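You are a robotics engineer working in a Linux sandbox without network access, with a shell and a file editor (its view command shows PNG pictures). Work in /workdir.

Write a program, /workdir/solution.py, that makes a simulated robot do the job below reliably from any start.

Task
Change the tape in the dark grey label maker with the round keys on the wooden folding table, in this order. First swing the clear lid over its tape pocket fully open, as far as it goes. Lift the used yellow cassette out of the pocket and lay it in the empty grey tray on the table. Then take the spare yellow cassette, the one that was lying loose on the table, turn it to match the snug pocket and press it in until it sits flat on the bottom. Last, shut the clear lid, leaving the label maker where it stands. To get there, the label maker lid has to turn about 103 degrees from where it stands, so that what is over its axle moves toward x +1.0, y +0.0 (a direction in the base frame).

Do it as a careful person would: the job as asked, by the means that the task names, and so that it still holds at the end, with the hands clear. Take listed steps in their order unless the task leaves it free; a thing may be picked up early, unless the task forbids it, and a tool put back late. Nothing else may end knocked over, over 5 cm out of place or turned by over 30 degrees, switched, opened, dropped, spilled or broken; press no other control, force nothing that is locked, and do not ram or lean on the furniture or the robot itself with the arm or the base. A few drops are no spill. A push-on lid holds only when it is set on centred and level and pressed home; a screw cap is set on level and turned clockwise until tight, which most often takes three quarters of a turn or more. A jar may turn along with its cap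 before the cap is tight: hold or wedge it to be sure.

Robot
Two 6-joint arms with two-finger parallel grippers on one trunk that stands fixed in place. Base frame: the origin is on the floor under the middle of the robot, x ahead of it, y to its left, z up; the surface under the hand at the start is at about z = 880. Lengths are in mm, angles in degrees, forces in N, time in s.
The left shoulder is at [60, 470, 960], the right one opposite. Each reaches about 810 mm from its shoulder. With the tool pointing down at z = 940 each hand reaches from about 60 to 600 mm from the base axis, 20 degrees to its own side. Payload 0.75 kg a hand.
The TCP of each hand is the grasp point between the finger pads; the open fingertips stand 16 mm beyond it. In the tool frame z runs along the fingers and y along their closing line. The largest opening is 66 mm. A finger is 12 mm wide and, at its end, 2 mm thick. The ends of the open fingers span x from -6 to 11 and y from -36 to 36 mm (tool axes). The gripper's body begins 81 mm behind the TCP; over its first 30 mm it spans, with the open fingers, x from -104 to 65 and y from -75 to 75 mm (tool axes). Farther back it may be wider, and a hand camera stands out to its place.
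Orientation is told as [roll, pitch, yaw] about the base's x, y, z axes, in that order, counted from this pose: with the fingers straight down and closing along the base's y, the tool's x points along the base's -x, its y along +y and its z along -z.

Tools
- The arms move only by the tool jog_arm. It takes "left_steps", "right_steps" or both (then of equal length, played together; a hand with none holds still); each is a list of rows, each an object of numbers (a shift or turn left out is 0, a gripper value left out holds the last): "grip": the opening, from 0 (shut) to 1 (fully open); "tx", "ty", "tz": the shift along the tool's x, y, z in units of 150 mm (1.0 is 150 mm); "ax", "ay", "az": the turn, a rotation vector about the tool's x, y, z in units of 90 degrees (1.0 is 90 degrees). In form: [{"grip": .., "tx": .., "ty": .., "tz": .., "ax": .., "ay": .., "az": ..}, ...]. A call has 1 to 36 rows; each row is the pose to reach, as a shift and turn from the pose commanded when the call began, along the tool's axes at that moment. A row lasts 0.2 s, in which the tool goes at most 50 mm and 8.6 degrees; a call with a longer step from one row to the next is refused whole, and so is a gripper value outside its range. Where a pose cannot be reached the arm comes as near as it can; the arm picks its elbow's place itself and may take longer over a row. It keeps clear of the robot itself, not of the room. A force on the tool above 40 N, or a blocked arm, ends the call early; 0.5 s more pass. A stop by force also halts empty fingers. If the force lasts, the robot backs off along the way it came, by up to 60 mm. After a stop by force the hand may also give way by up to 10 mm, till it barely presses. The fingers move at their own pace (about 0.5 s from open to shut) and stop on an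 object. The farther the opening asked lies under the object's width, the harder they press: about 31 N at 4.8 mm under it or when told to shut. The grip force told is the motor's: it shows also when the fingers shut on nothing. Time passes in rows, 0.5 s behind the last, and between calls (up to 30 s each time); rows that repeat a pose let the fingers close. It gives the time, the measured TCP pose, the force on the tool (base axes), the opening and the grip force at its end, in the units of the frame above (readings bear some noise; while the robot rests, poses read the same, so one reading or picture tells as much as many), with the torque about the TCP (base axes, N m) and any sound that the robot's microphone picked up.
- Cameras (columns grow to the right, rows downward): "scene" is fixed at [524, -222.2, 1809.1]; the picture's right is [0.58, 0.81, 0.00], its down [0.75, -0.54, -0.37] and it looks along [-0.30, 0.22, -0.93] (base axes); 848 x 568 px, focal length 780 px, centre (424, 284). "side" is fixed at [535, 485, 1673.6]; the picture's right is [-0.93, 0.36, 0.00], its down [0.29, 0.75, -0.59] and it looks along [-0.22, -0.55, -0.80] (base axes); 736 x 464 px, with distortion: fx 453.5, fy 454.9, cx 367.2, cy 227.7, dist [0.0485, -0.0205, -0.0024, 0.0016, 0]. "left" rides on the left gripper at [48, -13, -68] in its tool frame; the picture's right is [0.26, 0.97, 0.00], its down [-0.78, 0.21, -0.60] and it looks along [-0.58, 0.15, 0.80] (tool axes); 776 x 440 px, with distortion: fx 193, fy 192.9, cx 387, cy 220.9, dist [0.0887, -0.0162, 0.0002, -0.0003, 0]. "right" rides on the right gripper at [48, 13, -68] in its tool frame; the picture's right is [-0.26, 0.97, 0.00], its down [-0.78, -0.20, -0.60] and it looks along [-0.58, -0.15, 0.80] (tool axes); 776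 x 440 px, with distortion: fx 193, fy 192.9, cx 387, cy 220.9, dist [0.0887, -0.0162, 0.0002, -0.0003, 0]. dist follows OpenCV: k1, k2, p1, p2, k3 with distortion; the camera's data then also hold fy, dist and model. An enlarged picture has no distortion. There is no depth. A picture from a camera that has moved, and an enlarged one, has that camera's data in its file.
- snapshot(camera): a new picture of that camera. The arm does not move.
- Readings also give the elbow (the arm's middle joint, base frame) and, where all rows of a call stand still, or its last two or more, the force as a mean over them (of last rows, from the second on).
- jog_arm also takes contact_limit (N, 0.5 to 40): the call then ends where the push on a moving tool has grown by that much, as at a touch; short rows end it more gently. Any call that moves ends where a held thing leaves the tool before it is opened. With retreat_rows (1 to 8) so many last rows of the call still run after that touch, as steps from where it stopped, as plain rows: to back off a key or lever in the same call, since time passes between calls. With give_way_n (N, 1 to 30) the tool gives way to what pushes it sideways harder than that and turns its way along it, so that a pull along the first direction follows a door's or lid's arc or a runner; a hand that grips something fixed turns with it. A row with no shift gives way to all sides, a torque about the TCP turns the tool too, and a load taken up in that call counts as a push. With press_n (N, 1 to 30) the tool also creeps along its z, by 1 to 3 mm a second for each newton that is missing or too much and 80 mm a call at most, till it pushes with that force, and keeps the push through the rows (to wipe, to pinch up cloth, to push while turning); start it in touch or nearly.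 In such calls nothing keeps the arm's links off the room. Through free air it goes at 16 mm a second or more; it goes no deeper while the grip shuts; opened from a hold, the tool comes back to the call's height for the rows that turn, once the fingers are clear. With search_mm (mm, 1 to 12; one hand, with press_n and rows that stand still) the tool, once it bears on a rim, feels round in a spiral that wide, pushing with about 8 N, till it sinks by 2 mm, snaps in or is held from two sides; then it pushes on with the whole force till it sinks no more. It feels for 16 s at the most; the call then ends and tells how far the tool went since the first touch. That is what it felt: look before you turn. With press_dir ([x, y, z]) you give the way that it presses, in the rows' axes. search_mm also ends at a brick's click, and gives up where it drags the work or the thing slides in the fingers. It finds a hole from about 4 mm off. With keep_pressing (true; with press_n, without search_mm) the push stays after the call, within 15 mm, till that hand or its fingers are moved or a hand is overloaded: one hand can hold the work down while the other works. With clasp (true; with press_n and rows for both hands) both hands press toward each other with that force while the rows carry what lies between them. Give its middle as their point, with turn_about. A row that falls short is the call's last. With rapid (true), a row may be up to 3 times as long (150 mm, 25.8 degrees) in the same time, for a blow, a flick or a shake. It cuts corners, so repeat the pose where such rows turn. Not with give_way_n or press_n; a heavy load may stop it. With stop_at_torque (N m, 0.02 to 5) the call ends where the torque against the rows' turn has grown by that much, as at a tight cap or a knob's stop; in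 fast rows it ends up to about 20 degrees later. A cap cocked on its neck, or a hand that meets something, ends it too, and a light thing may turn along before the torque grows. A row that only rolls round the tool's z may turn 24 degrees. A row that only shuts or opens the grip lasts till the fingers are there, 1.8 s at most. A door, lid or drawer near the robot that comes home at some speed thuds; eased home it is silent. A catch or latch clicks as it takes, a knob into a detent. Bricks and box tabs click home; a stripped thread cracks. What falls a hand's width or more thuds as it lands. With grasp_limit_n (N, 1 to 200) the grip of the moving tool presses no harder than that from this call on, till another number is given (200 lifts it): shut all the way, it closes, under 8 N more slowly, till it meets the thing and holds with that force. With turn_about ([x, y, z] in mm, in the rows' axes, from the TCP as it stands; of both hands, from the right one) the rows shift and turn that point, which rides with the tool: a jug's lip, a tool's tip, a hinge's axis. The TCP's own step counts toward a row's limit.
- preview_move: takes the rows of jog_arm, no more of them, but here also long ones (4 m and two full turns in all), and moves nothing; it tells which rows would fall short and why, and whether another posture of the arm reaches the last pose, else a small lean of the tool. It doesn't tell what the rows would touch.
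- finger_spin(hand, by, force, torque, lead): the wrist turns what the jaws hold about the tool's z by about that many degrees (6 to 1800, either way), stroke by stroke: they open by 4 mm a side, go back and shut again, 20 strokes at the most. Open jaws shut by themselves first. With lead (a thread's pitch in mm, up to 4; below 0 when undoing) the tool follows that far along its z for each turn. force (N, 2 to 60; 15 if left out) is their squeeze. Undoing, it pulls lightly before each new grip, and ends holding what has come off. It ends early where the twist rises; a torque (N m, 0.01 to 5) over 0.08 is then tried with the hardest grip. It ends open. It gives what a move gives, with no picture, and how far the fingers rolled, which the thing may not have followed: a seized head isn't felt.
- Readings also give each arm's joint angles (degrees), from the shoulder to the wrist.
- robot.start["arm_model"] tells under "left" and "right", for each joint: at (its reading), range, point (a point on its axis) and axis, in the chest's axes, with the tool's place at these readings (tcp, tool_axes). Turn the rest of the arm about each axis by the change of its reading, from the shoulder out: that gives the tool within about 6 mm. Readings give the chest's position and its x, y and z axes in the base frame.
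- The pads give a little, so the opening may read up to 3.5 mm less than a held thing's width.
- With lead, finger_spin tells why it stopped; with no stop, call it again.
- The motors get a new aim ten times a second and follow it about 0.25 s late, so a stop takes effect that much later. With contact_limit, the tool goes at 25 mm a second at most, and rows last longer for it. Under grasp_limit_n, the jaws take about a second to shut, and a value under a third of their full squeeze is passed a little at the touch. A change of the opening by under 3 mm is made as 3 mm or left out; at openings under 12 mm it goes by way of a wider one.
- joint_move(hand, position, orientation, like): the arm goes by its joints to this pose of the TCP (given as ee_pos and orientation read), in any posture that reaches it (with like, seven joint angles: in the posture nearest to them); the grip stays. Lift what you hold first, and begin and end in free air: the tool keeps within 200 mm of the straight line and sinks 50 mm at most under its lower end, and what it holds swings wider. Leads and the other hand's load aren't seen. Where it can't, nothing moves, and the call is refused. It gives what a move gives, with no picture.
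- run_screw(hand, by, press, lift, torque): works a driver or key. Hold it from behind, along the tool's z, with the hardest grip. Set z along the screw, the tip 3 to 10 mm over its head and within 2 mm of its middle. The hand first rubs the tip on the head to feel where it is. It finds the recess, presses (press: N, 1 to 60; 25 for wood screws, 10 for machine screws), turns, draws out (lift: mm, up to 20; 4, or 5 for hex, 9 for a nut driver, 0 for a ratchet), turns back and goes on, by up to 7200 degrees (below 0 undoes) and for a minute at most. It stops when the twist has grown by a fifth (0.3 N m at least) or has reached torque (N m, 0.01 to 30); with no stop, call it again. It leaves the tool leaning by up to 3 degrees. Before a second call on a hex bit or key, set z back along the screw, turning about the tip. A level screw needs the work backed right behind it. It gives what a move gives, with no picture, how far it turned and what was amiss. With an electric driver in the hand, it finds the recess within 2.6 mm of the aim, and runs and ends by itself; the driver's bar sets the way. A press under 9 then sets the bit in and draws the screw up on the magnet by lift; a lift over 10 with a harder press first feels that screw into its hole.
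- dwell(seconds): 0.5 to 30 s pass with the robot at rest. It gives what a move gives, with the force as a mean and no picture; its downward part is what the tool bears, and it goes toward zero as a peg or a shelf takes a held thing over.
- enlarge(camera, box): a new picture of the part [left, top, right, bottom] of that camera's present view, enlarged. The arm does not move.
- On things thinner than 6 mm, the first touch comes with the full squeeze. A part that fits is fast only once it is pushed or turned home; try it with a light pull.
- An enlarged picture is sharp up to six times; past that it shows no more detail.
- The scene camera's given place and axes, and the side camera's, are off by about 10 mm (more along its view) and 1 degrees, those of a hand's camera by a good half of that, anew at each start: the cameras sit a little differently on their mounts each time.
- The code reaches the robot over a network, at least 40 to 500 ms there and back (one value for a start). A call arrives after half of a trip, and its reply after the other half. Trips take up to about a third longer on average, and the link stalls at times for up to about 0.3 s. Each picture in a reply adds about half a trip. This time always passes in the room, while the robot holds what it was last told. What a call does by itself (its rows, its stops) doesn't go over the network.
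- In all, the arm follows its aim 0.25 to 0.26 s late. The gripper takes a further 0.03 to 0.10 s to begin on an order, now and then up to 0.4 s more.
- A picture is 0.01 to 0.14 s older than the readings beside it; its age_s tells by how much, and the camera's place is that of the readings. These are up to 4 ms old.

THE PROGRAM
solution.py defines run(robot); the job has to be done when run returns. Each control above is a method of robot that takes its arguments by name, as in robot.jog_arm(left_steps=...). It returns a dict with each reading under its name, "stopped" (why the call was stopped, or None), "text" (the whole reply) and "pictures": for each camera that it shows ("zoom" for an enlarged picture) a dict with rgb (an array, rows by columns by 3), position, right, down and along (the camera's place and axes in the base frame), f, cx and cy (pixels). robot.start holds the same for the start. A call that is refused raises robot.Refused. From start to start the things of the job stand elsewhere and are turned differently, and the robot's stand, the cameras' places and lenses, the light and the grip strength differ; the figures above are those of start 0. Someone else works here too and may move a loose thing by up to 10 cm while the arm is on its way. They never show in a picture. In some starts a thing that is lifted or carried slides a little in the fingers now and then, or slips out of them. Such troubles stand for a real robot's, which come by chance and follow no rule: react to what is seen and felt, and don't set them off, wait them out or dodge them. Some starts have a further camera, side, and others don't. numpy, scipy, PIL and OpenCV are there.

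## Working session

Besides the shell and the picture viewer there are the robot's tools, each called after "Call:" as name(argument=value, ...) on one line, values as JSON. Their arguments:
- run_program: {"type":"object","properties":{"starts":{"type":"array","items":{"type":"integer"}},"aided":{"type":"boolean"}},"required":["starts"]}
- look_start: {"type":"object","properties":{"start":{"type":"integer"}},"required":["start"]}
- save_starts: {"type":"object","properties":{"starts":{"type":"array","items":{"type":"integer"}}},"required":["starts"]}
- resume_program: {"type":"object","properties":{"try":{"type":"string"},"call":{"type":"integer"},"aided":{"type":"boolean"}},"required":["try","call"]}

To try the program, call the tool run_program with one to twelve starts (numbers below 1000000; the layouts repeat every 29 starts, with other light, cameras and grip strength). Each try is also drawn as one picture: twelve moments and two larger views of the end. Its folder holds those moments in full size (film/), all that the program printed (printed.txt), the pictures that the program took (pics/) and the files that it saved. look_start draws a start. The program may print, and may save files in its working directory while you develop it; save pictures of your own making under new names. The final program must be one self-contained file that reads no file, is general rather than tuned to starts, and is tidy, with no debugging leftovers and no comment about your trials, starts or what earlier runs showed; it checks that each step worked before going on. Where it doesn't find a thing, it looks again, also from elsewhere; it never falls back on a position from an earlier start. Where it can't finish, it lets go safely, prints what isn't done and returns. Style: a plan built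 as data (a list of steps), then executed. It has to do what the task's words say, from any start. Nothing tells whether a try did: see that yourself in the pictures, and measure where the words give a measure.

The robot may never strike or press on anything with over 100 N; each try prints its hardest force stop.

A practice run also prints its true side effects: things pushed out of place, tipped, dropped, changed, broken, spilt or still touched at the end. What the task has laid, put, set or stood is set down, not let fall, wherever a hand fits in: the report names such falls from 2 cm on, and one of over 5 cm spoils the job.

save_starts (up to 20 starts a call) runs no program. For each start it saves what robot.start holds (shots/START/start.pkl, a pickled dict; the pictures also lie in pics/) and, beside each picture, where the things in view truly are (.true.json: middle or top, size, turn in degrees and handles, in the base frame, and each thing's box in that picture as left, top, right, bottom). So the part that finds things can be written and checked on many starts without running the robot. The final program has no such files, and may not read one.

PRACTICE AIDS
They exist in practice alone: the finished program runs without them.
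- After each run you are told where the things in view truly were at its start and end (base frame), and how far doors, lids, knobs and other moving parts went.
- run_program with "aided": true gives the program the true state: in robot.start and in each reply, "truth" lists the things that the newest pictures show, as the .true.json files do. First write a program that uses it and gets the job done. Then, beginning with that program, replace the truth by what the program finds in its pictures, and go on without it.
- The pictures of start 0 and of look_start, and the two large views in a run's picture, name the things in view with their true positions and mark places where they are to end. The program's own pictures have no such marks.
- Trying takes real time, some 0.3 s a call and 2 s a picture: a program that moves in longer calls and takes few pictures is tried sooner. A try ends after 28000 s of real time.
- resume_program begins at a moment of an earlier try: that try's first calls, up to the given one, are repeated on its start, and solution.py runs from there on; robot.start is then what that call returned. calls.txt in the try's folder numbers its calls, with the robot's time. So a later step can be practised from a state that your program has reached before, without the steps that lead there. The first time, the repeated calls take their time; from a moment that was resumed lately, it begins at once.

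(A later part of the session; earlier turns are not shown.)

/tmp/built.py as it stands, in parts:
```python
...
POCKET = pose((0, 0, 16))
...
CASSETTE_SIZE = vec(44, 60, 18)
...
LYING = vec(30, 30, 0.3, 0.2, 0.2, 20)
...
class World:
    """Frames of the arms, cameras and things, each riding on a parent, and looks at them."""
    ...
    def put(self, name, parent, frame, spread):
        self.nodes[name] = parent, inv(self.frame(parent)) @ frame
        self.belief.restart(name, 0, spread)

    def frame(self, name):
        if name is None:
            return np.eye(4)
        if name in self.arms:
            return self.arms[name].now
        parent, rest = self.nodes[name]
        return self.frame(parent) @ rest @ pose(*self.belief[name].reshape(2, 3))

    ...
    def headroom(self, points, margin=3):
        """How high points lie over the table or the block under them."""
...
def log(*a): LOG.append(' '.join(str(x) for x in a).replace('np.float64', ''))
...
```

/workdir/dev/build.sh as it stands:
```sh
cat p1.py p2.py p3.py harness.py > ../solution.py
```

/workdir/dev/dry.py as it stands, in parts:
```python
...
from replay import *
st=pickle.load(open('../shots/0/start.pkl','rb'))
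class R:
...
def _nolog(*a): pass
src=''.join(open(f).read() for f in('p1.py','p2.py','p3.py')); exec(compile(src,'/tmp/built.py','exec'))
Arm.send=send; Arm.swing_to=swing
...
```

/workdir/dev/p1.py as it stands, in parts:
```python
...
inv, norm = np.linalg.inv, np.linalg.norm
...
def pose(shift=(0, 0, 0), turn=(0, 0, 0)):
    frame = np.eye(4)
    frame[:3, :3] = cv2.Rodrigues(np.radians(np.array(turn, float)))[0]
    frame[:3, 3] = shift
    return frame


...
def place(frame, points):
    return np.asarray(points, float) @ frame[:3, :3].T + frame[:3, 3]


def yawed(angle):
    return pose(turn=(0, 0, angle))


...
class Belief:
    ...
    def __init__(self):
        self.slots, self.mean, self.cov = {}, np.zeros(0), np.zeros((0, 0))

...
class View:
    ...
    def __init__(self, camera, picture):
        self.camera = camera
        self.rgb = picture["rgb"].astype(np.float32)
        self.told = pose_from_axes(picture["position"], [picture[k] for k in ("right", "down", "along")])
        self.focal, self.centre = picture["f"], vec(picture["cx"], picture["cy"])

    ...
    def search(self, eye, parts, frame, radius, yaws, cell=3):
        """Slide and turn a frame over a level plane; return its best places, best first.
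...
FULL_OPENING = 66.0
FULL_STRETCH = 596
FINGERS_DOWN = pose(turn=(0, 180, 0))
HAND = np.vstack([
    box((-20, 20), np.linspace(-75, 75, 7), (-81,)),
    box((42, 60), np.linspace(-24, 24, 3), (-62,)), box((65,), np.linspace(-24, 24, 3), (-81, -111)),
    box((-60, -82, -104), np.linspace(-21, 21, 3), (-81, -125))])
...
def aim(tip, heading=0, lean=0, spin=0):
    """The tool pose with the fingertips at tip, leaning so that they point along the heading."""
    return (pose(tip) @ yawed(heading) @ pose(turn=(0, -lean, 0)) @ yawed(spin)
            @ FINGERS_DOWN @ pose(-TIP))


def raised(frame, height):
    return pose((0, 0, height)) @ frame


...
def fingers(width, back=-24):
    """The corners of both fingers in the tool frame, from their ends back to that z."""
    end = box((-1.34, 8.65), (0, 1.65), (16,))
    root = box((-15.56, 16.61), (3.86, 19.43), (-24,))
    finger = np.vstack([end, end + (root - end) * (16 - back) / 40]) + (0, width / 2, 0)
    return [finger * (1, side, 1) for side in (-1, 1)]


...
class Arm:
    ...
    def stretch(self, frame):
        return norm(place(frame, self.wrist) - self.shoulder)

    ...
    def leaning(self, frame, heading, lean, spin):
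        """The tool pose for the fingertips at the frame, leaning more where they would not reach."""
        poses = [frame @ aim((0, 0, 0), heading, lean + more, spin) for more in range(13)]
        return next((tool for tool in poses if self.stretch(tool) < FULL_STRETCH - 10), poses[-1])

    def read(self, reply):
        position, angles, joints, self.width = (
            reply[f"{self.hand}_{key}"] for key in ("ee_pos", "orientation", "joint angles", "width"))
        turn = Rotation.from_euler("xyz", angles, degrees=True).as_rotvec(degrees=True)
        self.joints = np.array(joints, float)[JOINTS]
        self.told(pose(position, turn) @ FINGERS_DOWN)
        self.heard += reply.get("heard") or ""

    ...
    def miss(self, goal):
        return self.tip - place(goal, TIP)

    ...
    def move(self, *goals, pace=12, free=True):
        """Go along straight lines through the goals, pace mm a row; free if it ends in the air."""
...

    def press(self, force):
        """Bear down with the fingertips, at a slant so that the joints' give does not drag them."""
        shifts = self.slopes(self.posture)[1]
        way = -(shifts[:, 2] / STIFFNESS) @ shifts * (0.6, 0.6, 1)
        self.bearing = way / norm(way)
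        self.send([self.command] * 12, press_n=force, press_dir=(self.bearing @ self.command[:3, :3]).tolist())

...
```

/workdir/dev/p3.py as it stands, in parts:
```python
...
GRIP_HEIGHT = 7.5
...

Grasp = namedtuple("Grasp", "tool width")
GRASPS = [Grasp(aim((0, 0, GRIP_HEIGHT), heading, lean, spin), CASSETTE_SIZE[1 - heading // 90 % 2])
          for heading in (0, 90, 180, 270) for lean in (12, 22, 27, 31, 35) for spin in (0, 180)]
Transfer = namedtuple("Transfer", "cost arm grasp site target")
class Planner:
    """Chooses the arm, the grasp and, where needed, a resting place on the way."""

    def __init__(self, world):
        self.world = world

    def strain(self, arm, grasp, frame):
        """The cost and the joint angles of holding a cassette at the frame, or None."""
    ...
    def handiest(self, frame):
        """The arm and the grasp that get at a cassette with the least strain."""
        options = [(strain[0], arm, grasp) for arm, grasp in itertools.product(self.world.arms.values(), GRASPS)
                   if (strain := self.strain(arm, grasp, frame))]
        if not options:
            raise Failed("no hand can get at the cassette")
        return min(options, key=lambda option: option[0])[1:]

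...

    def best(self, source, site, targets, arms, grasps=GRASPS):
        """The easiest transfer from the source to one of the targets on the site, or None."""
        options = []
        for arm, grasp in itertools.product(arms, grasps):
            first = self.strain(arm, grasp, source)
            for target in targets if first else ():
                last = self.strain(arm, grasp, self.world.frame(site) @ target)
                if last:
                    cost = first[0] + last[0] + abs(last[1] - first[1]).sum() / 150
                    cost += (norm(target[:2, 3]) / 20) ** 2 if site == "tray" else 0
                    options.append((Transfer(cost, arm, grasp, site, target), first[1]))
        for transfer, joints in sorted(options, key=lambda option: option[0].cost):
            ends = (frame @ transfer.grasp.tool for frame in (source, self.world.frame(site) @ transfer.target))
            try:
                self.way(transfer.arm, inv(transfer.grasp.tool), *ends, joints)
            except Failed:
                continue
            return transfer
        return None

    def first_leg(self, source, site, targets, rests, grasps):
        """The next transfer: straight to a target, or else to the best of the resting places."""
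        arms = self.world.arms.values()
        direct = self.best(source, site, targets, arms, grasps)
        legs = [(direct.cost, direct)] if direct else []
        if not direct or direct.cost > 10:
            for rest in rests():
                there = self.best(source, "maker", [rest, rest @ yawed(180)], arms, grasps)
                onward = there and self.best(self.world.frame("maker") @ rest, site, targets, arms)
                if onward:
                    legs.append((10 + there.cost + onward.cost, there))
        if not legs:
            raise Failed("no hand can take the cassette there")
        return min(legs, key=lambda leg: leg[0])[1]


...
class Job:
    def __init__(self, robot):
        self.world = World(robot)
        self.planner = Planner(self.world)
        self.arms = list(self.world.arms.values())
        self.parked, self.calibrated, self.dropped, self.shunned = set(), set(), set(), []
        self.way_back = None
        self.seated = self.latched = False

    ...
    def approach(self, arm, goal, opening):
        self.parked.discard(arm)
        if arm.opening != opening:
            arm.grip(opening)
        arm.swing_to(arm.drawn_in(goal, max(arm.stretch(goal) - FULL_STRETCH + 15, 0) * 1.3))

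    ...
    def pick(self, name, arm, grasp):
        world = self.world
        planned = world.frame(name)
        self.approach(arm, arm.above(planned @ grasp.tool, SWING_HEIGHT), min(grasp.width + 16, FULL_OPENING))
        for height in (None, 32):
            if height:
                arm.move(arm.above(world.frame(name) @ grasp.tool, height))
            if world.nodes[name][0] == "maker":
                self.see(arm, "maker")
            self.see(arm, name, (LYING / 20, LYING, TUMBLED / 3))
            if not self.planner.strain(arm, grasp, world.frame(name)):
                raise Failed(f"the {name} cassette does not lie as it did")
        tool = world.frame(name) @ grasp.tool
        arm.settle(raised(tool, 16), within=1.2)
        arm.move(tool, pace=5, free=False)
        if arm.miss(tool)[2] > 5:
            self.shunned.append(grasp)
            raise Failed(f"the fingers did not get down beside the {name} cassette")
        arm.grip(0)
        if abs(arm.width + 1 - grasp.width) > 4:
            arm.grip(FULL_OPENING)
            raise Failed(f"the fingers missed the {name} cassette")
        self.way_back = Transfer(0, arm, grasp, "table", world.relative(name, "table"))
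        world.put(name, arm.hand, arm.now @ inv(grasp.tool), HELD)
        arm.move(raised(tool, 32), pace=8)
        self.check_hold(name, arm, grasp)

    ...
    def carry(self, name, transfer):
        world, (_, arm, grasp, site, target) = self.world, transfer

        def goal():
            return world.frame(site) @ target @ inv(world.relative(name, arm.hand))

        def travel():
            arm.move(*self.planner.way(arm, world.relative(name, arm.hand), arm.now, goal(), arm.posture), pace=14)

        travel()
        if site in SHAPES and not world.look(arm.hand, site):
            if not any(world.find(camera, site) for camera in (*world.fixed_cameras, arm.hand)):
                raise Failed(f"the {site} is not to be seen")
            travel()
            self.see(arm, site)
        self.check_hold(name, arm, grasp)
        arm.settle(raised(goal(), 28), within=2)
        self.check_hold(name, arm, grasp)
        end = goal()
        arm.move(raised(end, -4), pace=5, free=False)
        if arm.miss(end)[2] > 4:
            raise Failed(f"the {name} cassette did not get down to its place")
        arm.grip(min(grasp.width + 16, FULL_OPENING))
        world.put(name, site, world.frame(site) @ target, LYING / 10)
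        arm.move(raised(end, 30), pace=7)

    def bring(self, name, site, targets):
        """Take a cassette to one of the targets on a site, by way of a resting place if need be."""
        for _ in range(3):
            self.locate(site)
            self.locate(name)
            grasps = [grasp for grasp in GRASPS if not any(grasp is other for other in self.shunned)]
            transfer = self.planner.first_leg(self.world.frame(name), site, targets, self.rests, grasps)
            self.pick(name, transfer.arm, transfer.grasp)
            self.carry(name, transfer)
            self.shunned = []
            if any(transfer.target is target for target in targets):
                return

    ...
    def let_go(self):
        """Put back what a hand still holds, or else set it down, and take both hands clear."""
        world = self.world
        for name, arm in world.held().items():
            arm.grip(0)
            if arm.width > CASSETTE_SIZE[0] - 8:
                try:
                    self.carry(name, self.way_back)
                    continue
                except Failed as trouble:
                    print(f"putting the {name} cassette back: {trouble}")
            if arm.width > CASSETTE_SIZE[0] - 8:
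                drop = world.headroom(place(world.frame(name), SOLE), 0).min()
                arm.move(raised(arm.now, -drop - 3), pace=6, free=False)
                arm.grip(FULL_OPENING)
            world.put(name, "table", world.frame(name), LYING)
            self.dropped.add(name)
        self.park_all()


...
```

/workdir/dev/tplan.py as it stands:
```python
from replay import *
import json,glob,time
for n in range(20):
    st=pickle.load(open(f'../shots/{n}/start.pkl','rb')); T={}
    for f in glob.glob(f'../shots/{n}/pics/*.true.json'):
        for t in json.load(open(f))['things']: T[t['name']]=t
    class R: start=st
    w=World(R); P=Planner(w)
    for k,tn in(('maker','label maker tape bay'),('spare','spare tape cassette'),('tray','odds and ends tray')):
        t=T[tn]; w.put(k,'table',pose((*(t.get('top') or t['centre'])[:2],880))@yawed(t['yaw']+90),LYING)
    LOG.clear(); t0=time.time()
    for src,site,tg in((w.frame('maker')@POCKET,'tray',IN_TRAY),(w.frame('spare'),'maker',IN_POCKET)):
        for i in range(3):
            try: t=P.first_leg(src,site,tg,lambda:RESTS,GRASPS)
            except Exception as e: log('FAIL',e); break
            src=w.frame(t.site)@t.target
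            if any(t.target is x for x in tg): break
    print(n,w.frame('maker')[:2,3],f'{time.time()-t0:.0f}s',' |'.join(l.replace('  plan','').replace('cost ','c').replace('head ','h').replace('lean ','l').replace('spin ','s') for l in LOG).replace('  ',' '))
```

```bash
cd /workdir/dev; sed -n '/== lay the/,$p' ../runs/013_start16/log.txt | cut -c1-170 | head -32; sed -n '/== shut the/,$p' ../runs/013_start1/log.txt | cut -c1-150;  grep -A22 "== lay the" ../runs/012_start16/log.txt | cut -c1-150 | tail -16
```

```text
== lay the used cassette in the tray
61   obs scene tray OK 1.00 [ 415.5 -284.8  880.1] 2.0 t0.1 
62   obs scene used OK 0.86 [511.1   1.8 896.3] -0.2 t0.2 
  plan left cost 10.9 head 0 lean 35 spin 0 maker [-195.  -50.    0.] 0
64 grip l [-343.3  265.8  204.1]  w65.8 F[ 2. -1.  0.]  
65 swing_to l [-42.5  40.1 132.9] e[ -4.7   0.9 -10.5] w65.8 F[-15.  22.  -8.]  
66   obs left maker OK 0.86 [511.8   0.4 881.7] -0.4 t0.2 
67   obs left used OK 0.99 [511.8   0.7 897.7] -0.2 t0.2 
68 move l [-3.5  1.  51.2] e[-2.5 -0.1 -4.3] w65.8 F[-19.  28.  -6.]  
69   obs left maker OK 0.79 [511.8   0.4 881.7] -0.4 t0.2 
70   obs left used OK 0.99 [511.7   0.7 897.7] -0.1 t0.2 
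71 move l [-1.9 -0.6 36.9] e[-1.6 -0.9 -2.6] w65.8 F[ 0. -2.  5.]  
72 move l [-0.4  0.6 37.6] e[-0.1  0.3 -1.9] w65.8 F[-6.  8. -6.]  
73 move l [-0.1  1.  38.6] e[ 0.2  0.7 -0.9] w65.8 F[ 3. -2. -6.]  
74 move l [ 0.7 -0.5 30.3] e[ 1.  -0.9  6.8] w65.8 F[-2.  4. -2.]  
75 move l [ 0.4 -2.4 45. ] e[-0.3 -1.9  2.7] w65.8 F[-3.  5. -8.]  
76 move l [-24.3  21.5 138.4] e[ 0.5 -2.   3.6] w65.8 F[ 20. -26.   6.]  
77 swing_to l [-342.1  264.   205.7] e[ 2.  -3.5 -3.2] w65.8 F[ 5. -8.  7.]  
78   obs scene tray OK 1.00 [ 416.1 -285.6  881.4] 2.1 t0.1 
79   obs scene used OK 0.95 [511.6   0.9 897.5] -0.1 t0.2 
80 !! first_leg Failed('no hand can take the cassette there')
81   obs scene tray OK 0.99 [ 416.2 -285.6  881.3] 2.1 t0.2 
82   obs scene used OK 0.96 [511.6   1.  897.4] -0.1 t0.2 
83 !! first_leg Failed('no hand can take the cassette there')
84   obs scene tray OK 0.99 [ 416.2 -285.5  881.2] 2.1 t0.2 
85   obs scene used OK 0.95 [511.6   1.1 897.3] -0.1 t0.2 
86 !! first_leg Failed('no hand can take the cassette there')
87   obs scene tray OK 1.00 [ 416.2 -285.4  881.1] 2.1 t0.2 
88   obs scene used OK 0.91 [511.5   1.2 897.3] -0.1 t0.3 
89 !! first_leg Failed('no hand can take the cassette there')
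== shut the lid
156   obs scene maker OK 0.75 [464.4  49.4 883. ] -0.2 t0.1 
157   obs scene maker OK 0.76 [464.3  49.5 883. ] -0.2 t0.1 
157   lid scene 105.0 | lid 105 bay [460,51,896] -90 t0 U[321,-238,893] -120 t0 S[461,50,905] 90 t0
158 swing_to l [ 81.8 105.9 140.7] e[ -3.8   1.  -10.3] w0.0 F[-19.   6.  -4.]  
159   obs left maker OK 0.61,0.61,0.61,0.61,0.24,0.21,0.15 [464.1  49.5 883. ] 0.1 t0.1 
160 move l [ 85.6  49.5 110.6] e[ 0.  -0.5 -0.3] w0.0 F[-21.   9.  -3.]  
161 move l [-28.4  48.7  56.7] e[1.9 0.7 0.3] w0.0 F[-8.  7.  1.]  | lid 6.5 bay [460,51,896] -90 t0 U[321,-238,893] -120 t0 S[461,50,905] 90 t0
162   obs left maker OK 0.70 [464.1  49.5 883. ] 0.0 t0.1 
163 press l [-27.5  48.3  48.5]  w0.0 F[ 8. -6. 13.] click | lid -0 bay [460,51,896] -90 t0 U[321,-238,893] -120 t0 S[461,50,905] 90 t0
165 lift_off l [-25.2  45.3  70.1]  w0.0 F[-12.   8.  -5.]  | lid -0 bay [460,51,896] -90 t0 U[321,-238,893] -120 t0 S[460,51,905] 90 t0
166 move l [-40.4  59.8 134.2] e[-0.  0. -1.] w0.0 F[ 14. -12.   1.]  
167 swing_to l [-293.4  215.9  206.8] e[ 0.7 -4.3 -3.6] w0.0 F[ 5. -9.  6.]  
168   obs scene maker OK 0.75 [464.   49.9 883. ] 0.1 t0.1 
168   lid scene None | lid -0 bay [460,51,896] -90 t0 U[321,-238,893] -120 t0 S[460,51,905] 90 t0
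169   obs side maker OK 0.63 [464.4  50.2 882.8] 0.2 t0.1 
169   lid side None | lid -0 bay [460,51,896] -90 t0 U[321,-238,893] -120 t0 S[460,51,905] 90 t0
66   obs left used OK 0.99 [512.3   0.6 897.6] -0.6 t0.2 
67 move l [-1.9  0.8 50.3] e[-1.3 -0.2 -5.2] w65.8 F[-20.  26.  -6.]  
68   obs left maker OK 0.80 [512.    0.5 881.6] -0.7 t0.2 
69   obs left used OK 0.99 [512.5   0.2 897.5] -0.4 t0.2 
70 move l [-0.8 -0.6 35.7] e[-1.  -0.5 -3.8] w65.8 F[1. 1. 5.]  
71 move l [-0.9  0.1 38.3] e[-1.1  0.2 -1.2] w65.8 F[ 5. -5. -6.]  
72 move l [-0.7 -0.3 40.5] e[-0.9 -0.3  1. ] w65.8 F[-19.  28.  -5.]  
73 move l [ 0.3 -2.1 39.8] e[ 0.  -2.1  0.3] w65.8 F[-5.  9. -0.]  
74 move l [ 0.3 -1.6 39.8] e[ 0.1 -1.5  0.3] w65.8 F[-16.  22.  -4.]  
75 move l [-0.3  0.2 20.8] e[-0.5  0.2 -2.7] w65.8 F[ 5. -8.  7.]  
76 grip l [-0.2  0.2 20.4]  w59.0 F[-11.  16.   1.]  
77 move l [ 0.4  0.1 49.3] e[ 0.2  0.1 -6.2] w59.0 F[-18.  25.  -6.]  | lid 105 bay [510,0,896] -91 t0 U[511,0,934] -91 t0 S[357,153,889] 148 t0
78   obs left used OK 0.82 [513.1   0.7 925.6] -0.5 t1.4 hold [-0.5  0.1 -2.5] [ 0.4 -1.  -0. ]
79 move l [-200.3  -41.8   61.7] e[-0.8  0.8  0.4] w59.0 F[  7. -22.  -1.]  | lid 105 bay [510,0,896] -91 t0 U[310,-40,947] -90 t1 S[357,153,889] 148 
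80   obs left maker OK 0.81 [512.1   0.5 881.6] -0.6 t0.2 
81   obs left used OK 0.89 [312.1 -39.4 939.1] -0.4 t0.7 hold [-1.1  0.  -2.2] [ 0.6 -0.2  0.2]
```

View /workdir/runs/013_start1/film.png

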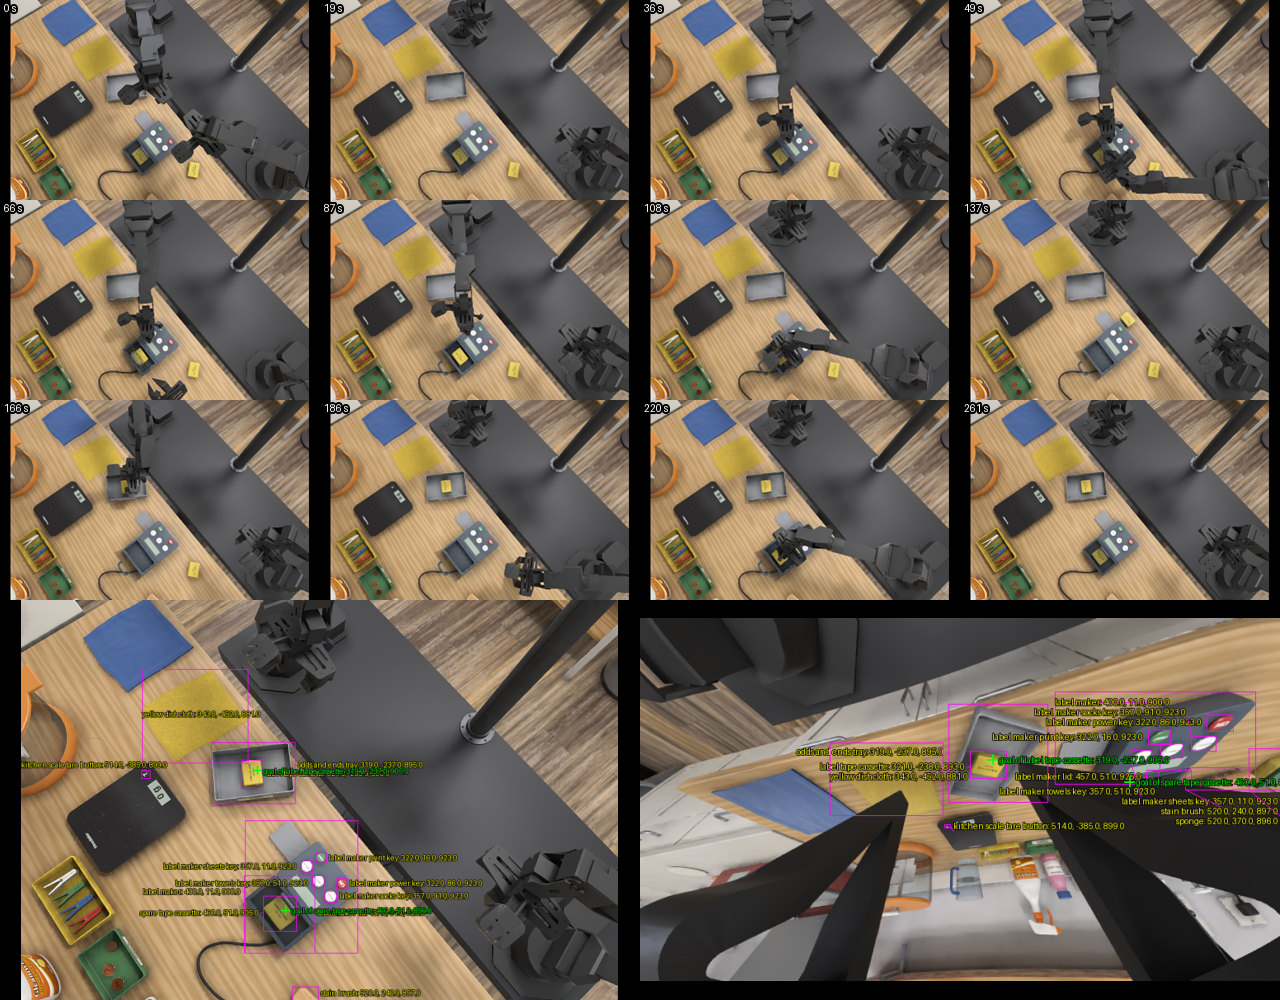

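```bash
cd /workdir/dev; cat > tmargin.py <<'E'
import pickle
exec(compile(''.join(open(f).read() for f in('p1.py','p2.py','p3.py')),'/tmp/built.py','exec'))
class R: start=pickle.load(open('../shots/0/start.pkl','rb'))
w=World(R); P=Planner(w); arm=w.arms['left']
for x,y in ((460,0),(510,50),(510,0),(520,-5),(530,0)):
    w.put('maker','table',pose((x,y,880)),LYING); F=w.frame('maker')@POCKET; out=[]
    for lean in (27,31,35,38,41):
      for spin in (0,180):
        g=Grasp(aim((0,0,GRIP_HEIGHT),0,lean,spin),60); tool=F@g.tool
        jaws=np.vstack([f for back in range(8,-50,-8) for f in fingers(68,back)]); s=P.strain(arm,g,F)
        out.append(f"l{lean}/{spin}: s{arm.stretch(tool):.0f},{arm.stretch(raised(tool,30)):.0f} room{w.headroom(place(tool,HAND)).min():.0f} jaw{w.headroom(place(tool,jaws)).min():.0f} c{s[0]:.0f}" if s else f"l{lean}/{spin}: s{arm.stretch(raised(tool,30)):.0f} room{w.headroom(place(tool,HAND)).min():.0f} jaw{w.headroom(place(tool,jaws)).min():.0f} X")
    print(x,y,*out,sep='\n   ') if x==510 and y==0 else print(x,y,[o for o in out if not o.endswith('X')])
E
python tmargin.py
```

```text
460 0 ['l27/0: s577,585 room27 jaw5 c5', 'l27/180: s573,580 room15 jaw5 c4', 'l31/0: s568,576 room15 jaw5 c3', 'l31/180: s564,572 room5 jaw3 c7', 'l35/0: s560,567 room9 jaw5 c3', 'l38/0: s554,561 room4 jaw4 c7']
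510 50 ['l27/0: s567,575 room27 jaw5 c3', 'l27/180: s562,570 room15 jaw5 c2', 'l31/0: s557,565 room15 jaw5 c1', 'l31/180: s552,560 room5 jaw3 c6', 'l35/0: s547,555 room9 jaw5 c2', 'l38/0: s541,548 room4 jaw4 c6']
510
   0
   l27/0: s612 room27 jaw5 X
   l27/180: s608 room15 jaw5 X
   l31/0: s603 room15 jaw5 X
   l31/180: s598 room5 jaw3 X
   l35/0: s587,594 room9 jaw5 c10
   l35/180: s589 room-5 jaw0 X
   l38/0: s580,587 room4 jaw4 c12
   l38/180: s583 room-12 jaw-1 X
   l41/0: s580 room-1 jaw0 X
   l41/180: s576 room-20 jaw-3 X
520 -5 []
530 0 []
```

```bash
cd /workdir/dev; python - <<'E'
s=open('p1.py').read()
s=s.replace("FULL_STRETCH = 596","FULL_STRETCH = 600")
s=s.replace("FULL_STRETCH - 10","FULL_STRETCH - 14")
s=s.replace('''    def press(self, force):''','''    def sink(self, goal):
        """Go down to a pose as far as what is in the way lets the hand; return how high it stays."""
        beyond = 0
        for _ in range(4):
            self.move(raised(goal, -beyond), pace=5, free=False)
            height = self.miss(goal)[2]
            beyond += min(height, 6)
            if height < 2.2:
                break
        return height

    def press(self, force):''')
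open('p1.py','w').write(s)
s=open('p3.py').read()
s=s.replace("FULL_STRETCH + 15","FULL_STRETCH + 20")
s=s.replace("(12, 22, 27, 31, 35)","(12, 22, 27, 31, 35, 38)")
s=s.replace('''        arm.move(tool, pace=5, free=False)
        if arm.miss(tool)[2] > 5:
''','''        if arm.sink(tool) > 5:
''')
s=s.replace('''        arm.move(raised(end, -4), pace=5, free=False)
        if arm.miss(end)[2] > 4:
''','''        if arm.sink(raised(end, -2.5)) > 7:
''')
s=s.replace('''                arm.move(raised(arm.now, -drop - 3), pace=6, free=False)
''','''                arm.sink(raised(arm.now, -drop - 2.5))
''')
s=s.replace('''            grasps = [grasp for grasp in GRASPS if not any(grasp is other for other in self.shunned)]
            transfer = self.planner.first_leg(self.world.frame(name), site, targets, self.rests, grasps)
''','''            transfer = self.planner.first_leg(self.world.frame(name), site, targets, self.rests)
''')
s=s.replace("            self.shunned.append(grasp)\n","            self.planner.blocked.append(grasp)\n").replace("            self.shunned = []\n","            self.planner.blocked.clear()\n")
s=s.replace("self.parked, self.calibrated, self.dropped, self.shunned = set(), set(), set(), []","self.parked, self.calibrated, self.dropped = set(), set(), set()")
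s=s.replace('''    def __init__(self, world):
        self.world = world
''','''    def __init__(self, world):
        self.world, self.arms, self.blocked = world, list(world.arms.values()), []
''')
s=s.replace("itertools.product(self.world.arms.values(), GRASPS)","itertools.product(self.arms, GRASPS)")
s=s.replace("def best(self, source, site, targets, arms, grasps=GRASPS):","def best(self, source, site, targets):").replace("itertools.product(arms, grasps)","itertools.product(self.arms, GRASPS)")
s=s.replace('''                    cost += (norm(target[:2, 3]) / 20) ** 2 if site == "tray" else 0
''','''                    cost += (norm(target[:2, 3]) / 20) ** 2 if site == "tray" else 0
                    cost += 8 * sum(grasp.heading == other.heading for other in self.blocked)
''')
s=s.replace('''def first_leg(self, source, site, targets, rests, grasps):''','''def first_leg(self, source, site, targets, rests):''').replace('''        arms = self.world.arms.values()
        direct = self.best(source, site, targets, arms, grasps)''','''        direct = self.best(source, site, targets)''').replace("[rest, rest @ yawed(180)], arms, grasps)","[rest, rest @ yawed(180)])").replace("@ rest, site, targets, arms)","@ rest, site, targets)")
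s=s.replace('Grasp = namedtuple("Grasp", "tool width")','Grasp = namedtuple("Grasp", "tool heading width")').replace("heading, lean, spin), CASSETTE_SIZE","heading, lean, spin), heading, CASSETTE_SIZE")
open('p3.py','w').write(s)
E
sed -i 's/lambda:RESTS,GRASPS/lambda:RESTS/' tplan.py
cat > brief.py <<'E'
import sys,re
for f in sys.argv[1:]:
    print('#',f); L=open(f+'/log.txt').read().split('\n')
    for l in L:
        m=re.search(r'obs \w+ \w+ OK ([\d.,]+)',l)
        if 'NO' in l or '!!' in l or 'plan' in l or (m and max(map(float,m.group(1).split(',')))<.56): print('  ',l[:200])
        elif '  lid ' in l: print('  ',l[:42])
    F=[max(0,sum(float(x)**2 for x in m.split())**.5) for l in L for m in re.findall(r'F\[(.*?)\]',l)]; print('   maxF',round(max(F)))
E
sh build.sh
```

```text
(no output)
```

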